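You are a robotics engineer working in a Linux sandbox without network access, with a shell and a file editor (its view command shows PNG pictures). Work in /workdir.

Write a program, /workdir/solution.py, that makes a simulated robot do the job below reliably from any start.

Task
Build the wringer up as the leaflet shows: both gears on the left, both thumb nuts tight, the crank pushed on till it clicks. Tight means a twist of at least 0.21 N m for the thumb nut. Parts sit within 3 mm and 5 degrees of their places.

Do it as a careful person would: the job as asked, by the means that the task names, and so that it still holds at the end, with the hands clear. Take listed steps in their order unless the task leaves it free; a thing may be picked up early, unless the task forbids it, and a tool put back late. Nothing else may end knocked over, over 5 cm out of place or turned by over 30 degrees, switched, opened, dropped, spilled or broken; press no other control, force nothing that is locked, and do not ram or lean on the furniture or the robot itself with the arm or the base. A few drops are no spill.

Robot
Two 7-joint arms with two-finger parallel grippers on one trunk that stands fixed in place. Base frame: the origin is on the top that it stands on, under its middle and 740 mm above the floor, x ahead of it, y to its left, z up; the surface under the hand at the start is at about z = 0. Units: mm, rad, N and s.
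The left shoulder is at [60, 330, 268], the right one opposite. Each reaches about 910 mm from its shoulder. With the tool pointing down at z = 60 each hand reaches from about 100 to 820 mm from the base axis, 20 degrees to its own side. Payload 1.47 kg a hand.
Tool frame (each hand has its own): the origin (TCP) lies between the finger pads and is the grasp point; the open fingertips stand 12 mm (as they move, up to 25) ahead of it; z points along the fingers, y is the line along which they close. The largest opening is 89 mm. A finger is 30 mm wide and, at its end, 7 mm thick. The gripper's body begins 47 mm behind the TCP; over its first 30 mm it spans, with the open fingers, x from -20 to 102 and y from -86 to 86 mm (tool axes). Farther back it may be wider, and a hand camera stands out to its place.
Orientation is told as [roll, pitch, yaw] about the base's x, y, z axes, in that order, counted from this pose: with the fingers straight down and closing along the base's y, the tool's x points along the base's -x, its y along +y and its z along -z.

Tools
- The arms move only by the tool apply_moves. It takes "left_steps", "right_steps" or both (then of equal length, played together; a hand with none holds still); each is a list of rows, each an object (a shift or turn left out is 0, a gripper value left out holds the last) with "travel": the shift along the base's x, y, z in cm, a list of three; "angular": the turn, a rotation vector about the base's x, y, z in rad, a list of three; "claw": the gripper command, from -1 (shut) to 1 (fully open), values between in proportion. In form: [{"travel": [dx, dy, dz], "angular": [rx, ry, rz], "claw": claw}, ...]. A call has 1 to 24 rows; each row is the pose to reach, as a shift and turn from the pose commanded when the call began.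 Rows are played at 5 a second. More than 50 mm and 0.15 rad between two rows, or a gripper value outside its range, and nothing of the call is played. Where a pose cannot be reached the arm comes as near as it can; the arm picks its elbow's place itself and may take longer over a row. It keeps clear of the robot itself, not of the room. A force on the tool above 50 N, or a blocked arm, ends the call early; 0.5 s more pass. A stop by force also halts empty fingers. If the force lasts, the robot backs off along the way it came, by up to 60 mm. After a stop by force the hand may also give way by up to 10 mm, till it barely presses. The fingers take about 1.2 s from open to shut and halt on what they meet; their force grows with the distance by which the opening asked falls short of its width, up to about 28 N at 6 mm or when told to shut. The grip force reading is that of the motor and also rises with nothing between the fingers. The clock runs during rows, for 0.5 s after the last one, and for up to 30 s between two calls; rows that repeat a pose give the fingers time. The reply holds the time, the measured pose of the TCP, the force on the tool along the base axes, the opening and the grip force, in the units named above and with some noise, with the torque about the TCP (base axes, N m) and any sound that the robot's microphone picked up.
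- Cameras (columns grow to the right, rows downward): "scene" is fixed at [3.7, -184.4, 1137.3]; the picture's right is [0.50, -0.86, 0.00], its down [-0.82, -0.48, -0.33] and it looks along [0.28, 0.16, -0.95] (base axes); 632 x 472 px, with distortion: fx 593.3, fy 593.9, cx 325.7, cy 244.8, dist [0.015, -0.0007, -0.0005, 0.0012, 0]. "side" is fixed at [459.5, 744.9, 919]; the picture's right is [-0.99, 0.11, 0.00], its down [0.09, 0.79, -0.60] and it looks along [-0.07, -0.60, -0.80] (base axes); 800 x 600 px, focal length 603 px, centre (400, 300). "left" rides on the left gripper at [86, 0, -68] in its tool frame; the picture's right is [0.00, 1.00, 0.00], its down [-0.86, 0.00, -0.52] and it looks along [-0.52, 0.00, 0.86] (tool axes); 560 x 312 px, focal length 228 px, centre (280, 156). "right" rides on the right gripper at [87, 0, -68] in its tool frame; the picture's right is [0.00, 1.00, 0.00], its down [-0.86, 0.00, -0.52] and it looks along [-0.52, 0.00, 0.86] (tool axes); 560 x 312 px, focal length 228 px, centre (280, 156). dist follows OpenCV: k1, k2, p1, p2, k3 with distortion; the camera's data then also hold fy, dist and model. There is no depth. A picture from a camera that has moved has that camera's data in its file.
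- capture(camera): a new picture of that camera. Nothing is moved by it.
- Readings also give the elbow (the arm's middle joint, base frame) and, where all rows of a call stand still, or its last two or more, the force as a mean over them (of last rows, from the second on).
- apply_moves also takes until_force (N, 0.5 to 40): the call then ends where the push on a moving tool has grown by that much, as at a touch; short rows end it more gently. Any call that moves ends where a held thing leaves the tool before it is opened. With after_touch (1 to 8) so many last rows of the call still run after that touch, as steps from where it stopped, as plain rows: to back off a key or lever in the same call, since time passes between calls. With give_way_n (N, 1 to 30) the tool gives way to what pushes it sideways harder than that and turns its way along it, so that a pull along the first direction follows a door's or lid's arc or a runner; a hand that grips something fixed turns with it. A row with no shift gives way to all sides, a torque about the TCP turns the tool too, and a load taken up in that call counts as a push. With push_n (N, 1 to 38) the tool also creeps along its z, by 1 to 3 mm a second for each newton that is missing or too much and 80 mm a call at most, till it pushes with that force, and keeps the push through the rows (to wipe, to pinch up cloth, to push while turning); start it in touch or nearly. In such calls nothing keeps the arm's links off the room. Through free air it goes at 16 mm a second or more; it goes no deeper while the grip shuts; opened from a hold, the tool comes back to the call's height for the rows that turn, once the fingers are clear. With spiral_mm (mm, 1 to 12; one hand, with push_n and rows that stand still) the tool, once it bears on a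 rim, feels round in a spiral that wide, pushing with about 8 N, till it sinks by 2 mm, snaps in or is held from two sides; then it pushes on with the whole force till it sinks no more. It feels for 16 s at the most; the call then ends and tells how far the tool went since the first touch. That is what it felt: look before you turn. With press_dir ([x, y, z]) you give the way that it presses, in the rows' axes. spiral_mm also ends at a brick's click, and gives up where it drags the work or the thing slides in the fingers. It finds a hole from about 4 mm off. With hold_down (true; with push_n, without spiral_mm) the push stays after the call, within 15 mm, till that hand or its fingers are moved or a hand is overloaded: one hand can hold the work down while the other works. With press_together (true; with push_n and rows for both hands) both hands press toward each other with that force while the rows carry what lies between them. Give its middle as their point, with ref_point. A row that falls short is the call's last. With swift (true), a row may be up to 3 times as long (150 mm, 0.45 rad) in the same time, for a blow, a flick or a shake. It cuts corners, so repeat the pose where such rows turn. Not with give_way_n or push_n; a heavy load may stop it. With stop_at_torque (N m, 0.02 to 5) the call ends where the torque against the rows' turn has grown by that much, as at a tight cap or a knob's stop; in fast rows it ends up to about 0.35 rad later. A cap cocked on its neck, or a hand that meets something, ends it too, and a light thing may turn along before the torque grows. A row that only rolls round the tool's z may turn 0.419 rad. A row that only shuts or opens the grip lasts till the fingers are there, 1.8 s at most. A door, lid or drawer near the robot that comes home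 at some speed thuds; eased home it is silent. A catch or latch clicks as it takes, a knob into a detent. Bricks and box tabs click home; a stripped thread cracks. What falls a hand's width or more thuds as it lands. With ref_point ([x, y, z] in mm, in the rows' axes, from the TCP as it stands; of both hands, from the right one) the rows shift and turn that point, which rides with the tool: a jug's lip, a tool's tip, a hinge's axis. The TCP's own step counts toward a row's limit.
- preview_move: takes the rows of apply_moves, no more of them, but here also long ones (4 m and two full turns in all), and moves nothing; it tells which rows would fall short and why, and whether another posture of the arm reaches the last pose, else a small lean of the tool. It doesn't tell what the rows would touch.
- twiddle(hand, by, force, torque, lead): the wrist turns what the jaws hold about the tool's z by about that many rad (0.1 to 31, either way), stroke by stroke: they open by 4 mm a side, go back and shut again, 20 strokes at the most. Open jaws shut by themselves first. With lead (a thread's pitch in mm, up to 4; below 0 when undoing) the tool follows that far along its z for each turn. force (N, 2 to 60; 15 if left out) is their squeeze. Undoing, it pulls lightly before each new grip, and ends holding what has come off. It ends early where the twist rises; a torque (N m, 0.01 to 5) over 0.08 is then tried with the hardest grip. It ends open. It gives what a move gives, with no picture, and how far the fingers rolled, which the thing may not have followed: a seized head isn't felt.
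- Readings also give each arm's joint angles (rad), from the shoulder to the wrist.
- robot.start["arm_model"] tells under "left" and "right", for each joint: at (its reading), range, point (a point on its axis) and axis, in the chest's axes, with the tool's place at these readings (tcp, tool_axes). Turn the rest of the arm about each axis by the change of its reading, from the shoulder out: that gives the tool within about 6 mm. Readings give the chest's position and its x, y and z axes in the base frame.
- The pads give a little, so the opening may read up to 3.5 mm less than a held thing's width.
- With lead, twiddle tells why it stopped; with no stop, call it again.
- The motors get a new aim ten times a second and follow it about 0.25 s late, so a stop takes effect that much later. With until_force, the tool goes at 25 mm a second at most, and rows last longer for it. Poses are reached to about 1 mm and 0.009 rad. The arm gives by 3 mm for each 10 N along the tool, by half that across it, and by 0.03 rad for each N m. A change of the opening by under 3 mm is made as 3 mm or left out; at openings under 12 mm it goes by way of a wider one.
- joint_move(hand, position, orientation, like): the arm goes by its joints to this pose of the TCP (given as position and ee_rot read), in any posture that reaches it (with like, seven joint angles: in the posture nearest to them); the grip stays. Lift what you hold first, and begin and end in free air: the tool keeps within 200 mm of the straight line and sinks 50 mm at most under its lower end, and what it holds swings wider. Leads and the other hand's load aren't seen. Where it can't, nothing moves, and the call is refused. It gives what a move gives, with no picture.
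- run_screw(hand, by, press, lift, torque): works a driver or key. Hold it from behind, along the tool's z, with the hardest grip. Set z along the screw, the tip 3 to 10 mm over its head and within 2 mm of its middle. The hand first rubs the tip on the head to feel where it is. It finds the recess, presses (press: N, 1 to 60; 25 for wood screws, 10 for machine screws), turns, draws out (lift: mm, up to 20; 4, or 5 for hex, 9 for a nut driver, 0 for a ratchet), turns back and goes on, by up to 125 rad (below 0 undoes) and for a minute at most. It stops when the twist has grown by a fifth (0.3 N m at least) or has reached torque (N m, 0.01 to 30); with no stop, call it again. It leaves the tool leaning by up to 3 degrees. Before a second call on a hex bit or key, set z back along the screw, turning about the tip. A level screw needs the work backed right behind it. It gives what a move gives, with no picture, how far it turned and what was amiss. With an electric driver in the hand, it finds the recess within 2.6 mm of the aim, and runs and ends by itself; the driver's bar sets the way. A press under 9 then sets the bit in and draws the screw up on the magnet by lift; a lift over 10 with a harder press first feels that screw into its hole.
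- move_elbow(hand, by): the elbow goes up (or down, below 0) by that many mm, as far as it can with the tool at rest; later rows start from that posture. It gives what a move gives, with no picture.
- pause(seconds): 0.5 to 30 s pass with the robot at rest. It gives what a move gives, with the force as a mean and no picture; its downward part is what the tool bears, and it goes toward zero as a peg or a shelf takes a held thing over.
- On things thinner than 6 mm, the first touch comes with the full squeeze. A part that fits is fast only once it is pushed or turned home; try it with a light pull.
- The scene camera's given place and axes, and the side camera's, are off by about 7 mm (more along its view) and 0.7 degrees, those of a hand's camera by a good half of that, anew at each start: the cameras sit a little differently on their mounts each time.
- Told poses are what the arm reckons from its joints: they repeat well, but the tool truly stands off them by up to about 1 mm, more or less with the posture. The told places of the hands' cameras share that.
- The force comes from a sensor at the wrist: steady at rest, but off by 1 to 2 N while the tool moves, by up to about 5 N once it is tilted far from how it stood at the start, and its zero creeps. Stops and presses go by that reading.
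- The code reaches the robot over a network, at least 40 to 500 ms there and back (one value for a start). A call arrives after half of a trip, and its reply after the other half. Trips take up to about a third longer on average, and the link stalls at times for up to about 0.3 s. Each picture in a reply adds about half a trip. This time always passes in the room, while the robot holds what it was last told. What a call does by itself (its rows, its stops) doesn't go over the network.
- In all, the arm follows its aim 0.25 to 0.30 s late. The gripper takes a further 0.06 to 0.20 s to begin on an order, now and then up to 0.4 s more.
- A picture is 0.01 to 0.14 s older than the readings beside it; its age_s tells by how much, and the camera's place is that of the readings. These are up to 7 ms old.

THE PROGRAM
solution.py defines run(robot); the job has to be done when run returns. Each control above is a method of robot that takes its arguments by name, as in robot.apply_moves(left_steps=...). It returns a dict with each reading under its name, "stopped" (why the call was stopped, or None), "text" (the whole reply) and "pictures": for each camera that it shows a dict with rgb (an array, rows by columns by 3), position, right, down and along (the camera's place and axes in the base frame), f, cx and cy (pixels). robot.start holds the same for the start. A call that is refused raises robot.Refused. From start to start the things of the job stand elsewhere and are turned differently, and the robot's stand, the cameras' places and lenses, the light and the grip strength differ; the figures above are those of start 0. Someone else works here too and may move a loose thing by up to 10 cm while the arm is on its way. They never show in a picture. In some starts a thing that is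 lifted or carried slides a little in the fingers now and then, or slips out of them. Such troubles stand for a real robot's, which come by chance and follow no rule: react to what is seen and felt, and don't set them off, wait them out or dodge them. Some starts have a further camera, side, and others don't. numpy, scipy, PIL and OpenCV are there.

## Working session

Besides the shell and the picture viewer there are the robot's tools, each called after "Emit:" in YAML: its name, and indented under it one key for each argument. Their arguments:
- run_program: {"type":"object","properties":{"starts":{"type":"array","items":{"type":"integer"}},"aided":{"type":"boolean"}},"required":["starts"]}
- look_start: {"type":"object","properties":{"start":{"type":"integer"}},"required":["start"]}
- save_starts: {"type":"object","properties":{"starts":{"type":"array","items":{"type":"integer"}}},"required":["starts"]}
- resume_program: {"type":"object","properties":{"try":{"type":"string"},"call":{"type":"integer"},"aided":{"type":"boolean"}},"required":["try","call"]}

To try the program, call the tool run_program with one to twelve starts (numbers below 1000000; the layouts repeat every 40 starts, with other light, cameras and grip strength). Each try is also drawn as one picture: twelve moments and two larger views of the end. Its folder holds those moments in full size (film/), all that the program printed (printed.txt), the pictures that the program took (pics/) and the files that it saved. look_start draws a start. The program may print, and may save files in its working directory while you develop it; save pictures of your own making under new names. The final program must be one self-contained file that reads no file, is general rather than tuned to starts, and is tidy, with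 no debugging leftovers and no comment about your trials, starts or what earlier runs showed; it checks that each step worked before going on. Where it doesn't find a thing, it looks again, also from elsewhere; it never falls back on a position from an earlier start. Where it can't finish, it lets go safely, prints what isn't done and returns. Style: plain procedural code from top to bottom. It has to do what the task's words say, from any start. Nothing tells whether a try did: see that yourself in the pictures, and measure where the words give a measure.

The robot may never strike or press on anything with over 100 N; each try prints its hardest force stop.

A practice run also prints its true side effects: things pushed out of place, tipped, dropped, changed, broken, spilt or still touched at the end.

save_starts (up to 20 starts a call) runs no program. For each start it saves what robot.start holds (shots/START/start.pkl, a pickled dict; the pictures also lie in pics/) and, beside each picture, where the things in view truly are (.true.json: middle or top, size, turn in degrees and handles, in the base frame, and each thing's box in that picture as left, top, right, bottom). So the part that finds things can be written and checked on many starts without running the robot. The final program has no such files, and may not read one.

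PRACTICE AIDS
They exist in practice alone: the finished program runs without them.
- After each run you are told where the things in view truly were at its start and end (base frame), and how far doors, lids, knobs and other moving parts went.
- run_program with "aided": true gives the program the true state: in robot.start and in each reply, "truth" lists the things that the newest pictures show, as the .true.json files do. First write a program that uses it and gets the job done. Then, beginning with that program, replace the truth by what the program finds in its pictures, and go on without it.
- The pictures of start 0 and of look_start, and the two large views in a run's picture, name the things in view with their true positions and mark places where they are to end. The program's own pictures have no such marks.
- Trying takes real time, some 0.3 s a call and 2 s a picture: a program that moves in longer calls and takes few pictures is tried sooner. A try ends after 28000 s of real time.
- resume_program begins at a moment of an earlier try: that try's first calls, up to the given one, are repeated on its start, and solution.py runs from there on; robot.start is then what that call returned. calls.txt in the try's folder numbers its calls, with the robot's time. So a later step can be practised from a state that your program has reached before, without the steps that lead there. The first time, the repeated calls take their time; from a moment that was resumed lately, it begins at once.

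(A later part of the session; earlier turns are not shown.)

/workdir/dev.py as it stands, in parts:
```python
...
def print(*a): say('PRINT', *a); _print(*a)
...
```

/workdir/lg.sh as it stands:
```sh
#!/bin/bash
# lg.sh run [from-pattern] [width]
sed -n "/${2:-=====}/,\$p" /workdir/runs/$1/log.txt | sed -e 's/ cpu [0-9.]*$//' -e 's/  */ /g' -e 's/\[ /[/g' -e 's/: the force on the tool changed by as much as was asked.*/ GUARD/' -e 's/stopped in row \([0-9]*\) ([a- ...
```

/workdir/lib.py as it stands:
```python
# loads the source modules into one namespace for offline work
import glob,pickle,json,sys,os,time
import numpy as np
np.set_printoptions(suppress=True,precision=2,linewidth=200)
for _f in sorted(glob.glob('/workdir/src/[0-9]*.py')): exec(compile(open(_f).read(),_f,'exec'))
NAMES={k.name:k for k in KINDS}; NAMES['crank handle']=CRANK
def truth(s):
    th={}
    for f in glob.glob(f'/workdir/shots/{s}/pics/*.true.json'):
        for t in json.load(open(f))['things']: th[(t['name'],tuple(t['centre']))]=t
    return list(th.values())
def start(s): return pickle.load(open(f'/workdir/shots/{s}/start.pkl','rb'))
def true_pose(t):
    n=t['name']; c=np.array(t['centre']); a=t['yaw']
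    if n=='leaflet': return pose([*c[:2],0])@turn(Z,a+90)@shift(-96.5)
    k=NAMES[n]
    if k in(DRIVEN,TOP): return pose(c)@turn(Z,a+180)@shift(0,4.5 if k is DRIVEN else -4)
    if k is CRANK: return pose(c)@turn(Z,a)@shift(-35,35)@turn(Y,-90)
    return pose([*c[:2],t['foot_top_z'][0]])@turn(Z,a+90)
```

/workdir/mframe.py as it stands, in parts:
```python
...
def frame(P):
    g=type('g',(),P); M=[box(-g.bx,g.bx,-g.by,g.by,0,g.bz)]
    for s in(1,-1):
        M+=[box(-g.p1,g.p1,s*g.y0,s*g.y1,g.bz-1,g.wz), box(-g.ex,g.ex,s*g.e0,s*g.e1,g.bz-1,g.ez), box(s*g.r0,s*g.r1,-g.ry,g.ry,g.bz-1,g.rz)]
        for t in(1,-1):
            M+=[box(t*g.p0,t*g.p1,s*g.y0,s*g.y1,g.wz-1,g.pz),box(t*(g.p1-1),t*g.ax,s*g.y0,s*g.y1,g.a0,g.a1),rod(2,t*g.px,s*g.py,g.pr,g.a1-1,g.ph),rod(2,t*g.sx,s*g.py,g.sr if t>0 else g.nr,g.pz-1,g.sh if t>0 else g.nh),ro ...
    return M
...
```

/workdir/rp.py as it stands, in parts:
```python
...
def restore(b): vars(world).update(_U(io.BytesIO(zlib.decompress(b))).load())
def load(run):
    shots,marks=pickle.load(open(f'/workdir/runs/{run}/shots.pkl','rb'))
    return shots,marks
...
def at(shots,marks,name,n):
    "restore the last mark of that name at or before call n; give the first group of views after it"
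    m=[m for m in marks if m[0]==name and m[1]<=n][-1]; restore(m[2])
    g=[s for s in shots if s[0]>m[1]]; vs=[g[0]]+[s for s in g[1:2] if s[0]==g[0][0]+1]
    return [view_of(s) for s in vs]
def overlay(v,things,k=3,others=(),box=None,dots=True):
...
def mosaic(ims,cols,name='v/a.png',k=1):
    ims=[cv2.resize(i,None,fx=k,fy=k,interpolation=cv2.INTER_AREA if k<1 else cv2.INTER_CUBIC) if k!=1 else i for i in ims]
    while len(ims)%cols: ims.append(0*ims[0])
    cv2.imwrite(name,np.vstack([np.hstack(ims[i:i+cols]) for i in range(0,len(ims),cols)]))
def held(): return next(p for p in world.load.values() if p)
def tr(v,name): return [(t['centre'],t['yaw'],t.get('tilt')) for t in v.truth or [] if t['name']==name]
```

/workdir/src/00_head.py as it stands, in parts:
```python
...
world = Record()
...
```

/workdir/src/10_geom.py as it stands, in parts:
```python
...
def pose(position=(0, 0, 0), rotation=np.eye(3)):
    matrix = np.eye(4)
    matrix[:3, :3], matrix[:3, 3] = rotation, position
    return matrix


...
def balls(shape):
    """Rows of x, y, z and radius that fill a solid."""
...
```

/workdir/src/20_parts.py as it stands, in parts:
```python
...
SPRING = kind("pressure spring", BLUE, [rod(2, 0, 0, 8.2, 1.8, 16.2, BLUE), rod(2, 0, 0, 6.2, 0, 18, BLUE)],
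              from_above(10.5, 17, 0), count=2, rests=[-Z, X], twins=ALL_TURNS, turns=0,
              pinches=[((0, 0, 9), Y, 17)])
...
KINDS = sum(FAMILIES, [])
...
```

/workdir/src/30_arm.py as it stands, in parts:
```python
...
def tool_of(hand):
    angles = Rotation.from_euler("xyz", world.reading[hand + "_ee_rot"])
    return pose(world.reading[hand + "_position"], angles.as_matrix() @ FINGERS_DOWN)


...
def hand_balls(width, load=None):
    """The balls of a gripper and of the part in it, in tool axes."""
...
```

```bash
cd /workdir && free -m; cat /sys/fs/cgroup/memory.max /sys/fs/cgroup/memory.events 2>/dev/null; nproc; python3 -c "
from lib import *
print(len(hand_balls(89)),[(k.name,len(balls(k.shape))) for k in KINDS])"; ./lg.sh 013_start0 "===== drip" 210 | grep -v preview | cut -c1-210 | head -150
```

```text
               total        used        free      shared  buff/cache   available
Mem:            3984         340        3629          13         236        3643
Swap:              0           0           0
2
186 [('feed board', 210), ('top bar', 280), ('driven roller', 65), ('top roller', 63), ('drip pan', 671), ('crank', 42), ('bearing fork', 144), ('pressure block', 35), ('thumb nut', 9), ('pressure spring', 6)]
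[131 289] ===== drip pan
[142 312] pick_up drip pan left sup 0.96 moved [0.2 -0.8 0.1] width 2.8 cost 0.1 lean 0
[146 347] post_watcher ['right', 'left'] cam [-345. 309. 343.]
[149 348] mg 2 sup 0.82 change [1.2 0.4 -0.8 -0.4 0.5 0.1] at [1.3 -0.8 213.9 -0.4 0.4 0.2] ERR [0.4 0.8 -0.6] yaw -90.0 tilt 1
[154 361] mg 2 sup 0.83 change [-0.2 -0.4 0.3 0.1 -0.6 -0.1] at [-0.8 0.5 22.1 -0. -0.7 0.1] ERR [0. 0.2 -0.3] yaw -90.0 tilt 1
[156 365] insert at [1. -0.2 10.1 -0. -0.1 0.1] F [-0.2, 1.1, 5.2]
[162 373] inspect [0.4 0.3 -0. ] [-0.7 -2.6 0.2] sup 0.81 ERR [-0.1 1.1 -0.4] yaw -90.0 tilt 0
[162 373] ===== left bearing fork
[175 399] pick_up bearing fork left sup 0.88 moved [0.4 0.4 -0. ] width 23.2 cost 0.1 lean 0
[178 413] post_watcher ['right', 'left'] cam [154. 86. 211.]
[181 415] mg 2 sup 0.85 change [-0. -0.6 0.5 0.6 -0.2 -0. ] at [-0. 110. 211.4 0.5 0.8 179.9] ERR [-1. 0.7 -1. ] yaw -90.0 tilt 1
[186 420] mg 2 sup 0.87 change [-0.1 0.2 0.2 0.3 -0. 0.1] at [0. 109.6 166.1 0. 0.8 180. ] ERR [-0.1 1.3 -0.3] yaw -90.0 tilt 0
[188 423] am left [339.2, 159.9, 139.6] [0.1, -0.8, 0.6] 23.2 | row 19 GUARD
[188 428] insert at [-0.1 110.9 76.2 0.3 0.3 -180. ] F [0.1, -0.8, 0.6]
[194 435] inspect [0.5 -0.2 -0.9] [-1.1 -0.1 0.2] sup 0.47 ERR [0.3 -0.1 -1.3] yaw -90.0 tilt 0
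[194 435] ===== right bearing fork
[205 457] pick_up bearing fork left sup 0.83 moved [-0.7 0.9 -0.1] width 23.2 cost 0.2 lean 0
[208 476] post_watcher ['right', 'left'] cam [-106. -236. 212.]
[211 477] mg 2 sup 0.92 change [-0.9 0.1 0.8 0.6 0.1 0.1] at [0.8 -110. 211.7 0.2 -0.7 -179.9] ERR [-0.1 0.8 -0.7] yaw 90.0 tilt 1
[216 483] mg 2 sup 0.92 change [0.1 -0.1 -0.1 -0.1 0. 0.2] at [-0.2 -110.3 165.7 -0.2 0. -179.8] ERR [0.1 0.3 -0.8] yaw 90.0 tilt 0
[218 489] insert at [0.5 -110.5 76.2 0.1 -0.3 -179.8] F [-1.3, 0.4, 5.0]
[224 497] inspect [0.6 -0.1 -0.3] [0.3 -0.3 0.2] sup 0.73 ERR [-0.4 0.4 -0.8] yaw 90.0 tilt 0
[224 497] ===== driven roller
[225 501] route none
[225 501] route none
[236 537] pick_up driven roller right sup 0.97 moved [-0.4 2.7 0.4] width 35.6 cost 0.5 lean 12
[240 554] post_watcher ['left', 'right'] cam [306. -317. 154.]
[243 555] mg 2 sup 0.92 change [-0.5 -0.8 -0.7 -0.6 -0. 0.2] at [-0.7 -0.8 222. -0.5 -0.2 0.3] ERR [-0.7 2.3 -0.4] yaw -178.0 tilt 90
[248 563] mg 2 sup 0.88 change [0.2 -1.3 -0.3 -0.1 -0.3 0. ] at [0.4 -1.3 140.1 -0.2 -0.3 -0.2] ERR [0.4 0.7 -0.3] yaw -180.0 tilt 90
[251 569] insert at [-0.1 1. 87.9 0.4 -0.1 -0.3] F [-0.7, 1.0, 3.1]
[257 576] inspect [-0.9 0.1 -0.1] [-0.1 0. -0.2] sup 0.96 ERR [0. 0.2 -0.5] yaw 180.0 tilt 90
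[257 576] ===== top roller
[267 596] pick_up top roller left sup 0.94 moved [-0.1 -1.7 0.2] width 35.6 cost 0.7 lean 22
[272 616] post_watcher ['right', 'left'] cam [232. -313. 155.]
[275 617] mg 2 sup 0.78 change [0.8 0. -0.7 -0.2 -0.3 0.1] at [1.5 0.9 223.5 -0.1 -0.5 -0.2] ERR [0.5 -0.6 0.1] yaw 0.0 tilt 90
[280 626] mg 2 sup 0.89 change [0. 1.3 0.3 0.3 0. 0.1] at [-0.6 0.3 140.7 0.4 0.2 0.4] ERR [0.4 -0.1 0.3] yaw 1.0 tilt 90
[282 628] am left [339.8, 58.8, 140.7] [-0.4, -1.1, -2.4] 35.6 | row 4 GUARD
[283 631] insert at [0.7 -0.4 124.6 -0. 0.1 -0.2] F [-1.8, -2.4, -2.4]
[289 637] inspect [0.6 -0.6 -0.3] [0.1 0. -0.2] sup 0.92 ERR [0.6 0. -0.8] yaw 0.0 tilt 90
[289 637] ===== left pressure block
[299 657] PRINT left pressure block: the pressure block was not caught
[301 660] ===== left pressure block
[311 677] pick_up pressure block left sup 0.90 moved [0.2 -0.1 0. ] width 23.2 cost 0.2 lean 0
[315 694] post_watcher ['right', 'left'] cam [209. -30. 211.]
[318 695] mg 2 sup 0.87 change [-0.2 -0.8 -0.1 -0.5 0.2 0.1] at [0.3 111.1 211. -0.1 -0.7 179.8] ERR [-0.8 0.6 -0.3] yaw 90.0 tilt 0
[323 701] mg 2 sup 0.68 change [-0.8 -0.2 0.2 -0.3 0.3 -0.1] at [0.7 109.9 166.3 1. 0.6 -179.8] ERR [0.4 0.3 -0. ] yaw 90.0 tilt 0
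[325 704] am left [339.6, 159.9, 189.1] [-0.7, -0.3, -0.2] 23.2 | row 4 GUARD
[329 708] mg 2 sup 0.77 change [-0.3 0.3 -0.1 0.2 0. -0. ] at [0.3 108.9 166.8 0.2 -0.3 -179.8] ERR [0.1 0.5 -0.5] yaw 90.0 tilt 1
[332 714] insert at [0.2 109.9 138.6 -0.4 -0. 179.9] F [5.8, -0.5, -1.9]
[338 720] inspect [0.2 0.2 -0.9] [0.5 -3.4 0.6] sup 0.71 ERR [0.4 0.6 -1.2] yaw 90.0 tilt 6
[338 720] ===== right pressure block
[344 732] identify 1 views at [457.5 -416.8]: pressure block 0.86 [458.2 -415.5 10.9] up [0. 0. 1.]
[347 739] identify 2 views at [457.5 -416.8]: pressure block 0.92 [458. -415.6 10.9] up [0. -0. 1.]
[347 739] find_again pressure block
[357 758] pick_up pressure block right sup 0.80 moved [0.6 -0.3 0. ] width 23.2 cost 0.1 lean 0
[360 772] post_watcher ['left', 'right'] cam [-119. 572. 212.]
[363 773] mg 2 sup 0.85 change [1.3 -0.5 0. -0.7 0.3 -0.1] at [-1.4 -109.5 211.2 -0.6 -1.1 179.7] ERR [0.7 -0.1 -0.3] yaw 90.0 tilt 0
[368 779] mg 2 sup 0.83 change [-0.4 0. -0.1 -0.1 3. 0.3] at [0.6 -109.9 165.8 4.9 0.3 -179.5] ERR [0.1 0.6 0.3] yaw 90.0 tilt 1
[371 785] insert at [0. -110. 138.2 0.1 0.1 -180. ] F [3.6, 0.0, -1.4]
[377 791] inspect [0.4 -0.5 -0.5] [-0.6 -1.9 0.9] sup 0.74 ERR [0.2 0.2 -1. ] yaw 90.0 tilt 3
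[377 791] ===== left spring
[388 816] pick_up pressure spring left sup 0.85 moved [0.4 -0.3 -0. ] width 15.7 cost 0.1 lean 0
[392 833] post_watcher ['right', 'left'] cam [-34. 52. 209.]
[395 834] mg 2 sup 0.59 change [-1.3 -1.2 0.5 -0.9 1. 0. ] at [1.1 111.2 212.1 -1.3 -1.5 179.7] ERR [-0.1 0.5 0.8] yaw 158.0 tilt 0
[400 840] mg 2 sup 0.51 change [-1.9 -0.2 0.1 -0.3 8.2 0.1] at [1.1 110.8 164. 13.1 0.5 -179.2] ERR [0.7 1.3 0.5] yaw 158.0 tilt 1
[402 843] am left [341.9, 160.0, 186.0] [0.5, -0.9, 0.3] 15.7 | row 5 GUARD
[406 848] mg 2 sup 0.48 change [-1.5 -0.4 0.1 -0.6 4.4 0. ] at [0.9 110.5 164.1 7.1 1. -179.4] ERR [1.1 0.9 0.7] yaw 158.0 tilt 9
[408 850] am left [343.0, 159.5, 188.0] [0.4, -1.5, 1.5] 15.7 | row 4 GUARD
[412 854] mg 2 sup 0.46 change [-0.2 -0.1 -0.1 -0.4 0.2 -0. ] at [-0.8 110. 163.6 -0.4 -0.6 179.6] ERR [2. 1.5 0.2] yaw 157.0 tilt 14
[415 858] am left [345.8, 160.5, 180.0] [2.2, 0.8, 0.6] 15.7 | row 5 GUARD
[419 863] mg 2 sup 0.50 change [0.4 0. -0.7 -0.4 -4.9 -0.2] at [1.7 110.4 163.3 7.4 -0.9 179.7] ERR [2.3 1.9 -0.1] yaw 157.0 tilt 14
[423 867] mg 2 sup 0.43 change [0.6 0.2 0.2 -0.1 -0.6 -0.1] at [0. 109.8 165.2 0.3 0.2 180. ] ERR [0.9 1.4 -0.2] yaw 158.0 tilt 8
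[426 870] am left [340.1, 160.5, 182.5] [3.6, 0.1, 1.2] 15.7 | row 5 GUARD
[430 875] mg 2 sup 0.46 change [0.5 0.3 -0.2 -0.2 -0.6 -0.1] at [-4.6 109.4 162.9 -1. 0.4 -180. ] ERR [0.4 0.9 -0.5] yaw 158.0 tilt 2
[434 879] mg 2 sup 0.45 change [-1.1 0.3 0.2 -0.2 0.3 -0. ] at [-1.7 109.9 164.1 0.3 -0. 180. ] ERR [1.2 0.5 -0.3] yaw 158.0 tilt 3
[437 882] am left [339.1, 159.9, 187.3] [0.1, -0.8, 1.5] 15.7 | row 5 GUARD
[441 886] mg 2 sup 0.47 change [0. -0.5 0.1 -0.6 -0.2 -0.1] at [-1.6 108.8 163.7 0.5 -1.1 179.8] ERR [1.4 0.3 0.4] yaw 158.0 tilt 3
[444 890] am left [340.0, 162.2, 179.5] [0.0, -1.0, 0.2] 15.7 | row 5 GUARD
[444 892] insert at [-0.4 110.8 144. 0.1 0.1 180. ] F [0.0, -1.0, 0.2]
[450 898] inspect [-1.8 -0.2 -1. ] [-1. -0.4 -0. ] sup 0.66 ERR [-0.5 0.5 -0.4] yaw 158.0 tilt 5
[450 898] ===== right spring
[462 923] pick_up pressure spring left sup 0.90 moved [0. 0. 0.] width 15.7 cost 0.1 lean 0
[464 937] post_watcher ['right', 'left'] cam [71. 20. 209.]
[467 938] mg 2 sup 0.40 change [-1.5 -0.3 -1.3 -0.7 1. 0.1] at [0.3 -109.9 210.2 -1.4 -1.1 179.8] ERR [-0.7 0.5 -1.3] yaw 157.0 tilt 0
[472 946] mg 2 sup 0.28 change [0. 0. 0. 0. 0. 0.] at [0.3 -109.4 163.7 0.2 0.3 -179.7] ERR [-0.5 0.2 -1.8] yaw 157.0 tilt 1
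[474 950] insert at [-0.3 -110. 140.7 0.2 0.3 -179.7] F [0.2, -0.9, 0.4]
[480 956] inspect [-1.3 0.3 -0.5] [-0.8 -1.6 -0. ] sup 0.59 ERR [0.1 0. 0. ] yaw 157.0 tilt 5
[480 956] ===== top bar
[490 976] pick_up top bar right sup 0.99 moved [-0.5 1. -0. ] width 56.0 cost 0.2 lean 0
[496 1002] post_watcher ['left', 'right'] cam [24. 334. 221.]
[499 1003] mg 2 sup 0.96 change [0.3 -1. -2.4 0.3 -5.2 0.1] at [0.7 -1.1 209.4 0.3 -5.1 0.1] ERR [0.2 0.4 -2. ] yaw -90.0 tilt 0
[504 1009] mg 2 sup 0.93 change [-0.7 -0.2 2.3 -0.1 4.9 0. ] at [-0.9 -0. 190.5 -0. 4.8 0.1] ERR [-0.5 0.5 0.1] yaw -90.0 tilt 5
[508 1012] mg 2 sup 0.83 change [-0.1 0. 0.2 -0. 0.5 -0. ] at [0.3 -0.2 188.8 0.1 0.4 -0. ] ERR [-0.6 0.4 0.4] yaw -90.0 tilt 1
[510 1014] am right [340.6, 51.9, 183.0] [-0.3, 0.4, -3.0] 56.0 | row 7 GUARD
[510 1016] insert at [-0. -0. 161.6 0. -0.2 -0. ] F [-0.3, 0.4, -3.0]
[516 1023] inspect [0.4 0.1 1.3] [0.1 -0. 0. ] sup 0.92 ERR [-0.6 0.7 -0.1] yaw -90.0 tilt 0
[516 1023] ===== left thumb nut
[529 1055] pick_up thumb nut left sup 0.74 moved [0.2 0.3 -0. ] width 26.9 cost 0.2 lean 0
[535 1074] post_watcher ['right', 'left'] cam [15. 366. 233.]
[538 1076] mg 2 sup 0.87 change [-0.1 -0.5 -0.1 0.3 1. 0. ] at [20.3 109.5 213. -1.3 0.8 149.9] ERR [0.1 0.2 -0.8] yaw -31.0 tilt 0
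[543 1082] mg 2 sup 0.76 change [-0.6 -0.4 0.6 0. 1.6 0. ] at [20.6 110.7 188.9 -2.3 0.4 149.9] ERR [0.3 0.3 0. ] yaw -31.0 tilt 1
[545 1085] insert at [20.5 109.7 180.7 0.2 0.1 150. ] F [-0.1, -0.8, 0.0]
[546 1085] twiddle left [359.8, 160.3, 204.7] [-0.2, -0.8, 0.5] 41.2 | fingers rolled: 18.361 / strokes: 7
[547 1150] twiddle left [360.8, 158.8, 202.4] [0.0, -0.6, 0.4] 41.2 | fingers rolled: 15.882 / strokes: 6
[548 1212] twiddle left [360.1, 159.1, 201.0] [0.2, -1.1, 0.2] 41.2 | fingers rolled: 7.365 / strokes: 8 / stopped: the twist at the wrist rose to the torque asked for
[554 1286] inspect [-0.4 -0.2 0.8] [-0.4 1.5 -0. ] sup 0.80 ERR [-0.4 0.4 -1.1] yaw -70.0 tilt 0
[554 1286] ===== right thumb nut
[555 1290] route none
[559 1302] REFUSED joint_move left it found no way there; nothing moved
[559 1302] from [-0.0, -0.45, 0.47, 2.38, 0.18, 1.22, 1.61] to [1.39, 0.67, 0.01, 1.43, -0.01, 1.04, -0.7] other [1.23, -0.17, -1.82, 1.51, -0.02, 1.89, 0.72] [170.7 -293.1 112.9 -90. 155.9 0.1]
[561 1305] REFUSED joint_move left it found no way there; nothing moved
[561 1305] from [0.37, -0.16, 0.19, 1.95, 0.37, 1.43, 1.34] to [1.39, 0.67, 0.01, 1.43, -0.01, 1.04, -0.7] other [1.23, -0.17, -1.82, 1.51, -0.02, 1.89, 0.72] [170.7 -293.1 112.9 -90. 155.9 0.1]
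[562 1305] PRINT right thumb nut: no clear way for the left arm
[562 1305] ===== right thumb nut
[567 1312] am left [170.5, -292.8, 100.4] [0.0, -0.7, 0.4] 43.1 | left hand out of reach, approached as far as the arm can: row 2 (row 2: the arm would meet the robot's body; short by 6.0 mm and 0.0 rad)
[567 1314] PRINT right thumb nut: the fingers met something on their way to the thumb nut
[568 1315] ===== right thumb nut
[579 1339] identify 1 views at [172.5 -294.3]: thumb nut 0.93 [170.3 -293.1 6.6] up [-0. 0. 1.]
[579 1339] find_again thumb nut
[581 1346] REFUSED joint_move left it found no way there; nothing moved
[581 1346] from [1.21, 0.33, 0.15, 1.61, -0.34, 0.98, -0.53] to [1.16, 0.69, 0.32, 1.43, -0.23, 1.06, -0.57] other [1.26, -0.18, -1.84, 1.5, -0.02, 1.9, 0.72] [170.4 -293.1 112.9 -90. 155.9 0.1]
[583 1348] REFUSED joint_move left it found no way there; nothing moved
[583 1348] from [1.14, 0.41, 0.15, 1.6, -0.2, 0.92, -0.49] to [1.16, 0.69, 0.32, 1.43, -0.23, 1.06, -0.57] other [1.26, -0.18, -1.84, 1.5, -0.02, 1.9, 0.72] [170.4 -293.1 112.9 -90. 155.9 0.1]
[584 1348] PRINT right thumb nut: no clear way for the left arm
[584 1348] ===== right thumb nut
[585 1352] REFUSED joint_move left it found no way there; nothing moved
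[585 1352] from [1.14, 0.41, 0.15, 1.6, -0.2, 0.92, -0.49] to [1.6, 0.69, -0.27, 1.43, 0.2, 1.06, -0.81] other [1.26, -0.18, -1.84, 1.5, -0.02, 1.9, 0.72] [170.3 -293.1 112.9 -90. 155.9 0.1]
[587 1355] REFUSED joint_move left it found no way there; nothing moved
[587 1355] from [1.2, 0.45, -0.11, 1.56, -0.27, 1.0, -0.7] to [1.6, 0.69, -0.27, 1.43, 0.2, 1.06, -0.81] other [1.26, -0.18, -1.84, 1.5, -0.02, 1.9, 0.72] [170.3 -293.1 112.9 -90. 155.9 0.1]
[588 1355] PRINT right thumb nut: no clear way for the left arm
[588 1355] ===== right thumb nut
[593 1363] am left [171.7, -292.9, 74.0] [0.2, -0.8, 0.5] 42.8 | left hand out of reach, approached as far as the arm can: row 5 (row 5: the arm would meet the robot's body; short by 6.0 mm and 0.0 rad)
[593 1366] PRINT right thumb nut: the fingers met something on their way to the thumb nut
[595 1369] ===== right thumb nut
[606 1395] identify 1 views at [172.5 -294.3]: thumb nut 0.93 [170.6 -292.9 6.6] up [0. 0. 1.]
[606 1395] find_again thumb nut
[608 1403] REFUSED joint_move left it found no way there; nothing moved
[608 1403] from [1.14, 0.55, -0.27, 1.54, -0.04, 0.64, -1.02] to [1.39, 0.67, 0.0, 1.43, -0.0, 1.04, -2.27] other [1.27, -0.17, -1.86, 1.5, -0.01, 1.9, 0.72] [170.6 -293. 112.9 -46.6 -173.8 -0.1]
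[610 1406] REFUSED joint_move left it found no way there; nothing moved
[610 1406] from [1.13, 0.5, -0.26, 1.42, -0.05, 0.8, -1.03] to [1.39, 0.67, 0.0, 1.43, -0.0, 1.04, -2.27] other [1.28, -0.17, -1.86, 1.5, -0.01, 1.9, 0.72] [170.6 -293. 112.9 -46.6 -173.8 -0.1]
[611 1406] PRINT right thumb nut: no clear way for the left arm
[611 1406] ===== right thumb nut
[616 1414] am left [171.0, -292.6, 101.6] [0.2, -0.5, 0.9] 43.1 | left hand out of reach, approached as far as the arm can: row 2 (row 2: the arm would meet the robot's body; short by 7.0 mm and 0.0 rad)
[616 1416] PRINT right thumb nut: the fingers met something on their way to the thumb nut
[617 1417] ===== right thumb nut
[628 1444] identify 1 views at [172.5 -294.3]: thumb nut 0.93 [170.5 -293. 6.6] up [-0. 0. 1.]
[628 1444] find_again thumb nut
[634 1457] am left [170.0, -292.4, 86.5] [0.3, -0.6, 0.6] 42.8 | left hand out of reach, approached as far as the arm can: row 4 (row 4: the arm would meet the robot's body; short by 10.0 mm and 0.0 rad)
[634 1459] PRINT right thumb nut: the fingers met something on their way to the thumb nut
[635 1460] PRINT Giving up: the right thumb nut could not be fitted. Not done: right thumb nut, near feed board, far feed board, crank.
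```

```bash
cd /workdir && cat > hist.py <<'E'
from rp import *
for run in sys.argv[1:]:
    shots,marks=load(run); restore(marks[-1][2]); f=np.round(world.frame.pose[:3,3],-1); last={}; print(run)
    for sh in shots:
        for t in sh[4] or []:
            c=np.array(t['centre'])-f
            if abs(c[0])<6 and abs(c[1])<125 and 70<c[2]<152.5 and t['name'] in('pressure block','pressure spring','top roller','driven roller','bearing fork'):
                key=t['name'].split()[0 if 'roller' in t['name'] else 1]+('L' if c[1]>50 else 'R' if c[1]<-50 else '')
                v=(*[int(x) for x in c],t.get('tilt') if 'roller' not in t['name'] else '')
                if last.get(key,[(0,None)])[-1][1]!=v: last.setdefault(key,[]).append((sh[0],v))
    for k,v in last.items(): print('  ',k,' '.join(f"{n}:{a[0]},{a[1]},{a[2]}/{a[3]}" for n,a in v))
E
python3 hist.py 012_start0 012_start8 013_start0 013_start8 013_start10 013_start27; ./lg.sh 013_start27 "left pressure block" 210 | grep -v -e preview -e ' from ' | sed -n '1,/top bar/p' | cut -c1-190 | head -120
```

```text
012_start0
   forkL 241:0,110,101/0
   forkR 291:0,-109,101/0 323:0,-110,101/0
   driven 315:0,-3,140/ 323:-1,-4,88/ 358:0,-4,88/ 474:-1,-4,88/
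   top 346:-1,7,140/ 350:0,3,139/ 358:0,4,124/
   blockL 402:0,110,141/1
   blockR 438:0,-110,141/1
   springL 519:0,109,150/1
   springR 612:1,-109,150/1
012_start8
   forkL 197:0,110,101/0
   forkR 224:0,-110,101/0
   driven 248:0,-7,139/ 252:0,-5,140/ 260:1,-5,88/ 292:1,-4,88/ 399:0,-4,88/
   top 280:0,1,139/ 284:0,3,139/ 292:1,3,124/ 399:1,4,124/
   blockL 322:0,110,141/4 389:0,109,141/4 399:0,110,141/4 410:0,110,141/5 423:0,110,141/6
   blockR 356:0,-110,141/5 389:0,-110,141/4
   springL 423:-2,109,150/6
   springR 451:-2,-110,150/4
013_start0
   forkL 193:0,111,101/0
   forkR 223:1,-110,101/0 256:0,-110,101/0
   driven 247:0,-6,140/ 256:-1,-4,88/
   top 279:-1,5,140/ 288:0,4,124/ 337:1,4,124/
   blockL 337:-1,110,141/6 411:-1,110,141/5 449:-1,110,140/5 479:-1,110,140/6
   blockR 376:0,-110,141/3 411:0,-110,141/4 418:0,-110,141/5
   springL 449:-2,110,150/5 479:-2,110,150/6
   springR 479:-2,-109,150/5
013_start8
   forkL 228:0,110,101/0 326:0,109,101/0
   forkR 259:0,-110,101/0 326:0,-111,101/0
   driven 283:0,-4,140/ 292:-1,-4,88/ 326:0,-5,88/
   top 317:0,5,139/ 326:1,4,124/
   blockL 368:0,110,141/2 432:0,110,141/5
   blockR 399:0,-110,141/0 461:0,-110,141/1
   springL 432:-1,111,150/5
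   springR 461:-1,-110,151/1
013_start10
   forkL 204:0,110,101/0 271:0,111,101/0
   forkR 237:0,-110,101/0
   driven 262:-1,-6,140/ 271:0,-4,88/
   top 293:0,2,140/ 302:0,3,124/
   blockL 341:0,110,141/5
   blockR 372:0,-110,141/1 405:0,-110,141/2
   springL 405:-1,111,150/5
013_start27
   forkL 227:0,110,101/0 1063:0,111,101/0 1095:-1,111,101/0 1099:-1,110,101/0
   forkR 260:0,-110,101/0 1063:0,-109,101/0 1087:1,-109,101/0 1091:0,-109,101/0
   driven 283:-1,-2,140/ 287:0,-5,140/ 296:-1,-5,88/ 331:0,-5,88/ 1063:0,-2,88/ 1099:0,-3,88/
   top 318:-1,6,141/ 319:-1,6,140/ 322:0,4,140/ 331:1,4,124/ 471:0,4,124/ 533:1,4,124/ 566:0,4,124/ 1063:0,6,124/ 1099:0,5,124/
   blockL 375:-1,110,141/3 471:0,110,141/4 477:0,110,141/1 484:0,111,141/2 491:0,111,141/6 505:0,110,141/4 512:0,110,141/3 533:-1,110,141/6 566:-1,110,141/0 1063:-1,111,141/1 1091:-1,111,141/0 1095:0,111,141/5 1096:0,110,141/5
   blockR 434:0,-110,141/4 471:0,-110,141/5 533:0,-110,141/6 699:0,-110,141/4 705:0,-109,141/3 714:0,-109,141/5 1073:0,-109,141/6 1083:0,-109,141/3 1087:0,-109,141/6 1095:0,-110,141/6 1099:0,-110,141/5 1105:0,-110,141/3
   springL 566:-1,111,150/0 1063:-1,111,150/1 1091:-1,111,151/0 1095:1,111,150/5 1099:1,110,150/5
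   springR 714:-2,-109,150/5 1073:-2,-109,150/6 1083:-2,-109,150/3 1087:-2,-109,150/6 1099:-2,-110,150/5 1105:-2,-110,150/3
[332 726] ===== left pressure block
[335 736] REFUSED joint_move left it found no way there; nothing moved
[337 740] REFUSED joint_move left it found no way there; nothing moved
[338 740] PRINT left pressure block: no clear way for the left arm
[338 740] ===== left pressure block
[339 744] REFUSED joint_move left it found no way there; nothing moved
[341 748] REFUSED joint_move left it found no way there; nothing moved
[342 748] PRINT left pressure block: no clear way for the left arm
[342 748] ===== left pressure block
[343 753] REFUSED joint_move left it found no way there; nothing moved
[345 757] REFUSED joint_move left it found no way there; nothing moved
[346 757] PRINT left pressure block: no clear way for the left arm
[346 757] ===== left pressure block
[356 777] pick_up pressure block left sup 0.84 moved [-0.7 0.7 0.1] width 23.2 cost 0.9 lean 20
[359 789] post_watcher ['right', 'left'] cam [100. 349. 212.]
[362 790] mg 2 sup 0.85 change [1. -0. 0.6 -0. 0.4 0.3] at [-1.1 110.1 211.6 0.8 0. -179.7] ERR [-0.3 -0. 1.1] yaw 90.0 tilt 0
[367 796] mg 2 sup 0.82 change [-0.6 -0. -0.2 0.2 0.4 0.3] at [-0. 109.9 165.9 0.5 -0.4 -179.9] ERR [-0.2 -0. 0.5] yaw 90.0 tilt 0
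[370 801] insert at [0.2 110. 138.9 0.7 0. -179.8] F [5.6, -0.2, -1.1]
[376 808] inspect [-0.1 0.3 -0.7] [0.5 -2.6 -0.1] sup 0.84 ERR [0.3 0.3 -0.2] yaw 90.0 tilt 3
[376 808] ===== right pressure block
[376 808] plan_relay True
[388 845] PRINT right pressure block: the pressure block was not caught
[390 848] ===== right pressure block
[391 855] REFUSED joint_move left it found no way there; nothing moved
[392 855] REFUSED joint_move left it found no way there; nothing moved
[398 867] REFUSED joint_move left it found no way there; nothing moved
[400 869] REFUSED joint_move left it found no way there; nothing moved
[404 874] identify 1 views at [192.5 -362.2]: pressure block 0.91 [186.8 -358.2 11. ] up [-0. -0. 1.]
[404 874] find_again pressure block
[415 895] pick_up pressure block left sup 0.91 moved [-0.2 0.2 0.1] width 23.2 cost 0.4 lean 0
[418 913] post_watcher ['right', 'left'] cam [103. 133. 212.]
[421 914] mg 2 sup 0.83 change [-0.2 -0.2 0.5 -0.1 -0.2 -0.1] at [-0.2 -110.1 212.3 0.4 -0.1 179.8] ERR [-0.4 -0.1 0.5] yaw -90.0 tilt 1
[426 920] mg 2 sup 0.68 change [-0.4 -0.3 0.6 -0.3 0.1 -0. ] at [0.4 -109. 166. 0.7 0.7 -179.7] ERR [-0. -0.1 1.2] yaw -90.0 tilt 1
[429 926] insert at [0.2 -110.3 138. -0.4 0.3 180. ] F [4.3, 0.8, -1.2]
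[435 933] inspect [0.3 -0.4 0.1] [-0.4 -3.3 0.8] sup 0.92 ERR [-0.7 -0.3 0.3] yaw -90.0 tilt 4
[435 933] ===== left spring
[447 974] pick_up pressure spring right sup 0.95 moved [1.3 -0.3 -0.1] width 15.6 cost 0.2 lean 0
[450 991] post_watcher ['left', 'right'] cam [207. 295. 247.]
[453 992] mg 2 sup 0.69 change [-0.8 -0.4 0.9 -0. 0.7 0.1] at [-1.7 109.4 212.7 0. 0.9 0.1] ERR [-0.7 0.3 1.2] yaw 21.0 tilt 0
[458 999] mg 2 sup 0.85 change [-0.7 0.2 1.1 0.2 -6.6 0. ] at [-0.9 110.2 164.9 0.5 -6.7 0.2] ERR [-2.1 0.1 1.4] yaw 21.0 tilt 1
[462 1003] mg 2 sup 0.92 change [0.1 -0.4 0.7 -0. -4.5 0. ] at [-0.7 109.9 165.4 -0. -4.6 0.1] ERR [-2.5 -0. 2.9] yaw 21.0 tilt 6
[466 1006] mg 2 sup 0.75 change [-0.4 -0.2 1.6 0.5 -6.9 0.1] at [-0.8 110. 165.8 0.3 -7. 0.1] ERR [-3. -0. 5.3] yaw 22.0 tilt 10
[468 1010] am right [301.1, 211.0, 176.7] [0.2, -0.5, 1.1] 15.6 | row 5 GUARD
[472 1014] mg 2 sup 0.80 change [-0.1 0.6 0.7 -0.1 0.1 -0.3] at [-0.4 110.2 164.5 -0.3 -0.3 -0.2] ERR [-2.5 0.3 6.1] yaw 22.0 tilt 17
[474 1017] am right [301.4, 211.0, 176.6] [0.1, -0.1, 1.0] 15.6 | row 5 GUARD
[478 1022] mg 2 sup 0.81 change [-0.2 0.1 0.3 -0.1 -0.1 -0.1] at [-1.1 110.1 164.6 -0.1 0.3 -0.3] ERR [-3.1 0.1 6.1] yaw 22.0 tilt 17
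[481 1025] am right [299.3, 210.3, 187.0] [0.3, 0.2, 1.1] 15.6 | row 4 GUARD
[485 1028] mg 2 sup 0.85 change [0. -0.2 0.3 -0.2 -0.1 0. ] at [-2.8 110.1 163.8 -0.1 -0.3 0.2] ERR [-3. 0.2 6.3] yaw 23.0 tilt 17
[488 1031] am right [301.7, 210.8, 180.1] [-1.3, -1.3, 0.8] 15.6 | row 5 GUARD
[492 1036] mg 2 sup 0.73 change [-0.2 -0.1 0.2 0.1 -0.2 -0. ] at [1.3 109.9 164.6 0.3 0.1 -0.3] ERR [-3.8 -0.1 6.1] yaw 23.0 tilt 17
[495 1039] am right [302.2, 211.4, 187.1] [0.0, -0.8, 0.0] 15.6 | row 3 GUARD
[499 1043] mg 2 sup 0.74 change [0.1 -0. 0.4 -0.1 -0.3 -0.1] at [0.2 111. 164.8 -0.2 -0.3 0.1] ERR [-3.9 0. 7.3] yaw 23.0 tilt 17
[502 1047] am right [301.4, 209.6, 176.6] [-0.4, -0.2, 0.7] 15.6 | row 5 GUARD
[506 1051] mg 2 sup 0.84 change [0.1 0. -0.2 0.3 -0.7 -0.1] at [-0.6 108.9 163.4 0.5 -0.8 0. ] ERR [-3.9 -0.1 6.9] yaw 23.0 tilt 17
[509 1054] am right [298.0, 211.0, 187.2] [0.2, 0.2, 0.7] 15.6 | row 3 GUARD
[513 1058] mg 2 sup 0.82 change [0.3 0.1 -1.8 0.2 4.5 -0.1] at [-4.3 109.7 161.8 -0.1 4.6 -0.1] ERR [-2.7 -0.2 5.3] yaw 23.0 tilt 18
[517 1062] mg 2 sup 0.87 change [-0. 0.2 -0.4 0.2 0.2 -0.1] at [-0.6 110.3 163.4 0.5 0.2 -0.2] ERR [-2.6 -0.7 4. ] yaw 23.0 tilt 13
[520 1065] am right [301.6, 211.1, 185.0] [-1.8, -0.6, 0.6] 15.6 | row 4 GUARD
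[521 1068] PRINT left spring: the left spring did not go in
[525 1074] am right [188.5, 9.4, 51.6] [-1.4, 2.6, -0.1] 15.6 | row 8 GUARD
[526 1078] am right [188.7, 10.3, 48.4] [-1.2, 3.4, -1.5] 15.6 | row 3 GUARD
[533 1090] identify 1 views at [183.5 17.9]: pressure spring 0.93 [175.4 31.3 9. ] up [0. -0. 1.]
[533 1090] put_down pressure spring at [182.4 16.2 35.4]
[533 1090] ===== left spring
[544 1123] pick_up pressure spring right sup 0.95 moved [-0.1 -0.6 -0. ] width 15.6 cost 0.2 lean 0
[545 1126] route none
[547 1154] REFUSED joint_move left it found no way there; nothing moved
[548 1154] route none
[548 1154] route none
[548 1154] route none
[548 1154] route none
[548 1154] route none
[548 1154] route none
[548 1154] route none
[548 1154] route none
[548 1154] route none
[548 1154] route none
[551 1192] post_watcher ['left', 'right'] cam [216. 280. 248.]
[554 1193] mg 2 sup 0.85 change [-0.6 0.2 0.8 0.5 0. 0. ] at [0.2 109.6 213.1 0.1 -0.4 -179.7] ERR [0.1 -0.4 0.7] yaw -112.0 tilt 1
[559 1199] mg 2 sup 0.53 change [-0.2 0.2 0.3 0.4 -0.5 -0.1] at [-0.4 109.5 164.8 0.6 1. 179.7] ERR [0.6 -0.4 1.3] yaw -113.0 tilt 1
[561 1204] insert at [-0.6 110.3 141.9 0. -0. -179.9] F [-0.4, -1.1, 1.8]
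[567 1210] inspect [-0.6 0.7 -0.6] [0.4 -1.4 -0. ] sup 0.88 ERR [-0.5 -0.3 0.9] yaw -112.0 tilt 0
[567 1210] ===== right spring
[568 1221] route none
[568 1221] route none
[575 1241] am left [77.9, -232.1, 102.9] [0.2, 0.3, -0.3] 32.8 | left hand out of reach, approached as far as the arm can: row 3 (row 3: the arm would meet the robot's body; short by 12.0 mm
[575 1243] PRINT right spring: the fingers met something on their way to the pressure spring
[576 1244] ===== right spring
[581 1262] REFUSED joint_move left it found no way there; nothing moved
[583 1264] REFUSED joint_move left it found no way there; nothing moved
[587 1268] identify 1 views at [70. -247.2]: pressure spring 0.79 [69.5 -247.9 8.9] up [-0. -0. 1.]
[593 1286] identify 2 views at [70. -247.2]: pressure spring 0.87 [69.2 -247.6 8.9] up [-0. -0. 1.]
[593 1286] find_again pressure spring
[600 1310] am left [77.4, -231.9, 100.9] [-0.2, 0.0, -0.1] 33.6 | left hand out of reach, approached as far as the arm can: row 3 (row 3: the arm would meet the robot's body; short by 9.0 mm
[600 1313] PRINT right spring: the fingers met something on their way to the pressure spring
[601 1314] ===== right spring
[607 1334] REFUSED joint_move left it found no way there; nothing moved
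[609 1337] REFUSED joint_move left it found no way there; nothing moved
[613 1342] identify 1 views at [70. -247.2]: pressure spring 0.86 [69. -248. 8.9] up [-0. -0. 1.]
[618 1358] identify 2 views at [70. -247.2]: pressure spring 0.92 [68.9 -247.8 8.9] up [-0. -0. 1.]
[618 1358] find_again pressure spring
[625 1386] am left [78.2, -232.4, 103.0] [0.0, 0.0, -0.2] 32.4 | left hand out of reach, approached as far as the arm can: row 3 (row 3: the arm would meet the robot's body; short by 10.0 mm
[625 1388] PRINT right spring: the fingers met something on their way to the pressure spring
[626 1390] ===== right spring
[631 1410] REFUSED joint_move left it found no way there; nothing moved
[633 1413] REFUSED joint_move left it found no way there; nothing moved
[638 1418] identify 1 views at [70. -247.2]: pressure spring 0.86 [69.4 -248.1 8.9] up [-0. -0. 1.]
[643 1434] identify 2 views at [70. -247.2]: pressure spring 0.93 [69.2 -247.8 8.9] up [-0. 0. 1.]
[643 1434] find_again pressure spring
[650 1458] am left [78.3, -232.0, 101.0] [-0.1, 0.2, -0.3] 32.8 | left hand out of reach, approached as far as the arm can: row 3 (row 3: the arm would meet the robot's body; short by 9.0 mm
[650 1460] PRINT right spring: the fingers met something on their way to the pressure spring
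[651 1462] ===== right spring
[658 1484] identify 1 views at [70. -247.2]: pressure spring 0.93 [69.1 -248.1 8.9] up [-0. -0. 1.]
[658 1484] find_again pressure spring
[664 1508] am left [77.9, -232.2, 101.7] [-0.2, 0.2, -0.4] 33.2 | left hand out of reach, approached as far as the arm can: row 3 (row 3: the arm would meet the robot's body; short by 10.0 m
[664 1510] PRINT right spring: the fingers met something on their way to the pressure spring
[665 1511] ===== right spring
[673 1535] identify 1 views at [70. -247.2]: pressure spring 0.93 [69.5 -247.7 9. ] up [-0. -0. 1.]
[673 1535] find_again pressure spring
[684 1568] pick_up pressure spring left sup 0.94 moved [-0.4 0.7 0. ] width 16.4 cost 1.5 lean 20
```

```bash
cd /workdir && ./lg.sh 013_start10 "right spring" 260 | grep -v -e ' from ' | head -50; echo; ./lg.sh 013_start8 "===== drip" 260 | grep -v -e ' from ' | head -16;  ./lg.sh 013_start8 "near feed" 260 | grep -v -e ' from ' | head -40; grep -h "spring" runs/013_start{8,10}/log.txt | grep -v identify | head -5
```

```text
[406 798] ===== right spring
[406 798] plan_relay True
[417 834] pick_up pressure spring right sup 0.91 moved [-1.8 -1. 0.2] width 16.8 cost 5.2 lean 35
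[420 837] am right [178.4, -312.2, 56.1] [0.0, -0.1, 0.1] 16.8 | right hand out of reach, approached as far as the arm can: row 8 (row 8: the arm would meet the robot's body; short by 9.0 mm and 0.0 rad)
[421 840] am right [178.4, -312.3, 56.2] [0.1, -0.1, 0.1] 16.8 | right hand out of reach, approached as far as the arm can: row 2 (row 2: the arm would meet the robot's body; short by 6.0 mm and 0.0 rad)
[425 849] REFUSED joint_move left it found no way there; nothing moved
[425 849] preview every row is in reach
[427 852] REFUSED joint_move left it found no way there; nothing moved
[431 855] identify 1 views at [175.5 -307.4]: pressure spring 0.65 [139.6 -307.3 9. ] up [-0. -0. 1.]
[435 862] identify 2 views at [175.5 -307.4]: pressure spring 0.82 [139.1 -306.2 9. ] up [0. -0. 1.]
[435 862] put_down pressure spring at [177.6 -309.6 31.4]
[440 878] PRINT right spring: the pressure spring is not where it was
[440 878] ===== right spring
[445 890] REFUSED joint_move left it found no way there; nothing moved
[445 890] preview every row is in reach
[447 897] REFUSED joint_move left it found no way there; nothing moved
[447 897] preview every row is in reach
[451 902] identify 1 views at [137.5 -307.7]: pressure spring 0.83 [138.1 -307. 8.1] up [-1. 0. -0.]
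[452 909] REFUSED joint_move left it found no way there; nothing moved
[454 912] REFUSED joint_move left it found no way there; nothing moved
[459 918] identify 2 views at [137.5 -307.7]: pressure spring 0.90 [138.2 -306.6 8. ] up [-1. -0. -0.]
[459 918] find_again pressure spring
[459 918] plan_relay False
[459 918] PRINT right spring: the pressure spring can't be taken where it lies
[459 918] ===== right spring
[463 937] REFUSED joint_move left it found no way there; nothing moved
[463 937] preview every row is in reach
[465 943] REFUSED joint_move left it found no way there; nothing moved
[465 943] preview every row is in reach
[469 947] identify 1 views at [137.5 -307.7]: pressure spring 0.82 [138.2 -306.7 8.1] up [-1. 0. -0.]
[473 958] identify 2 views at [137.5 -307.7]: pressure spring 0.89 [138.1 -306.6 8.1] up [-1. 0. -0.]
[473 958] find_again pressure spring
[473 958] plan_relay False
[473 958] PRINT right spring: the pressure spring can't be taken where it lies
[473 958] ===== right spring
[481 987] identify 1 views at [137.5 -307.7]: pressure spring 0.74 [138.8 -307. 8.1] up [-1. 0. -0.]
[485 999] identify 2 views at [137.5 -307.7]: pressure spring 0.81 [138.4 -306.7 8.1] up [-1. 0. -0.]
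[485 999] find_again pressure spring
[485 999] plan_relay False
[485 999] PRINT right spring: the pressure spring can't be taken where it lies
[485 999] ===== right spring
[493 1027] identify 1 views at [137.5 -307.7]: pressure spring 0.79 [138.4 -307.2 8.1] up [-1. 0. -0.]
[497 1038] identify 2 views at [137.5 -307.7]: pressure spring 0.85 [138.1 -306.6 8. ] up [-1. -0. -0.]
[497 1038] find_again pressure spring
[497 1038] plan_relay False
[497 1038] PRINT right spring: the pressure spring can't be taken where it lies
[497 1038] ===== right spring
[505 1068] identify 1 views at [137.5 -305.2]: pressure spring 0.77 [138.3 -306.5 8.1] up [-1. -0. -0.]
[509 1079] identify 2 views at [137.5 -305.2]: pressure spring 0.90 [138.1 -306.3 8.1] up [-1. -0. -0.]
[509 1079] find_again pressure spring

[148 330] ===== drip pan
[156 347] am right [288.8, -476.8, 37.5] [-0.4, 0.4, 0.9] 19.1 | row 2 GUARD
[156 348] PRINT drip pan: the fingers met something on their way to the drip pan
[158 352] ===== drip pan
[165 375] identify 1 views at [257.5 -481.7]: drip pan 0.52 [249.1 -492. 9.7] up [-0. -0. 1.]
[168 382] identify 2 views at [257.5 -481.7]: drip pan 0.88 [254.5 -480.2 9.8] up [0. 0. 1.]
[168 382] find_again drip pan
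[178 402] pick_up drip pan right sup 0.94 moved [-0.7 0.1 0.1] width 2.7 cost 2.9 lean 0
[182 429] post_watcher ['left', 'right'] cam [-97. 415. 172.]
[185 430] mg 2 sup 0.92 change [0.2 -0.1 -0.6 -0.1 -1. 0.3] at [0.1 -1. 214.7 -0.1 -0.9 0.2] ERR [-0.1 -0.3 -0.8] yaw 90.0 tilt 0
[190 443] mg 2 sup 0.89 change [0.4 0.3 0.5 0.4 -0.1 -0.3] at [0.1 1. 22.3 0.7 -0.1 -0.2] ERR [-0.1 -0.3 -0.2] yaw 90.0 tilt 1
[192 445] am right [381.2, -237.0, 41.4] [-0.3, 0.0, 0.5] 2.7 | row 3 GUARD
[192 447] insert at [0.9 0.3 10.5 -0.3 -0.2 -0.2] F [-0.3, 0.0, 0.5]
[198 454] inspect [-0.2 0.6 -0.3] [0.1 -0.3 0.1] sup 0.92 ERR [-0.4 0.3 -0.7] yaw 90.0 tilt 0
[198 454] ===== left bearing fork
[209 482] pick_up bearing fork left sup 0.89 moved [0.6 0.2 -0.2] width 23.1 cost 0.4 lean 0
[584 1451] ===== near feed board
[595 1472] pick_up feed board left sup 0.99 moved [-0.1 -0.9 0.3] width 42.0 cost 0.2 lean 1
[598 1482] joint_move left [248.2, -248.5, 181.5] [0.4, -0.3, 1.3] 6.3 | stopped (left hand): the held thing left the tool; the commanded pose is now the measured one
[598 1483] PRINT near feed board: the feed board left the left hand
[598 1483] ===== near feed board
[609 1503] pick_up feed board left sup 0.99 moved [-0.2 -0.5 0.2] width 42.0 cost 0.2 lean 0
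[613 1523] post_watcher ['right', 'left'] cam [-68. -189. 323.]
[616 1524] mg 2 sup 0.99 change [-0.2 1.4 -0.2 0.1 -0.3 -0.1] at [-82.7 2. 155.8 0.3 -24.7 -0.1] 
[621 1531] mg 2 sup 0.96 change [-0.3 -0.1 0. 0.1 0. 0. ] at [-61.5 -0.4 106.8 -0. -24.4 0. ] 
[623 1534] insert at [-57.9 -0.1 97.2 -0. -24.4 0. ] F [0.1, -0.5, 0.8]
[629 1540] inspect [-0.2 -0.3 -0.1] [0.2 -0.1 0.1] sup 0.86 
[629 1540] ===== far feed board
[637 1558] identify 1 views at [225. -254.2]: feed board 0.99 [224.5 -253.2 3.8] up [-0. 0. 1.]
[637 1558] find_again feed board
[637 1558] plan_relay False
[637 1558] PRINT far feed board: the feed board can't be taken where it lies
[637 1558] ===== far feed board
[643 1569] identify 1 views at [225. -256.7]: feed board 0.99 [224.4 -253.4 3.7] up [-0. 0. 1.]
[643 1569] find_again feed board
[643 1569] plan_relay False
[643 1569] PRINT far feed board: the feed board can't be taken where it lies
[643 1569] ===== far feed board
[649 1581] identify 1 views at [225. -256.7]: feed board 0.99 [224.4 -253.4 3.9] up [-0. -0. 1.]
[649 1581] find_again feed board
[649 1581] plan_relay False
[649 1581] PRINT far feed board: the feed board can't be taken where it lies
[649 1581] ===== far feed board
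[655 1593] identify 1 views at [225. -256.7]: feed board 0.99 [224.4 -253.7 3.7] up [0. 0. 1.]
[655 1593] find_again feed board
[655 1593] plan_relay False
[655 1593] PRINT far feed board: the feed board can't be taken where it lies
[655 1593] ===== far feed board
[661 1604] identify 1 views at [225. -256.7]: feed board 0.99 [224.3 -253.5 3.8] up [-0. -0. 1.]
[661 1604] find_again feed board
[661 1604] plan_relay False
[661 1604] PRINT far feed board: the feed board can't be taken where it lies
[661 1604] ===== far feed board
[667 1616] identify 1 views at [225. -256.7]: feed board 0.99 [224.2 -253.4 3.9] up [-0. -0. 1.]
[667 1616] find_again feed board
[667 1616] plan_relay False
[400 897] ===== left spring
[413 924] pick_up pressure spring right sup 0.95 moved [-0.  -0.1 -0. ] width 16.8 cost 0.1 lean 0 cpu 1.1
[433 960] ===== right spring
[443 978] pick_up pressure spring right sup 0.95 moved [ 0.2 -0.2 -0. ] width 16.4 cost 0.1 lean 0 cpu 0.7
[373 710] ===== left spring
```

```bash
cd /workdir && cat > t_x.py <<'E'
from rp import *
ims=[]
for run,n in (('013_start0',392),('013_start0',397),('013_start27',455),('013_start0',469)):
    shots,marks=load(run); vs=at(shots,marks,'measure_grip',n); p=held(); p.shape=SPRING.shape
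    t=min(tr(vs[0],'pressure spring')+tr(vs[1],'pressure spring'),key=lambda t:np.linalg.norm(t[0]-tool_of(p.hand)[:3,3])); print(t)
    p.pose=pose(np.array(t[0])-[0,0,9])
    for v in vs:
        ims.append(overlay(v,[p],8,[world.frame],(300,300),False)); ims.append(overlay(v,[p],8,[world.frame],(300,300)))
mosaic(ims,4)
E
python3 t_x.py
```

```text
([341.0, 160.0, 220.0], 158.0, 0)
([339.0, 160.0, 172.0], 158.0, 1)
([290.0, 210.0, 173.0], 21.0, 1)
([341.0, -59.0, 174.0], 157.0, 1)
```

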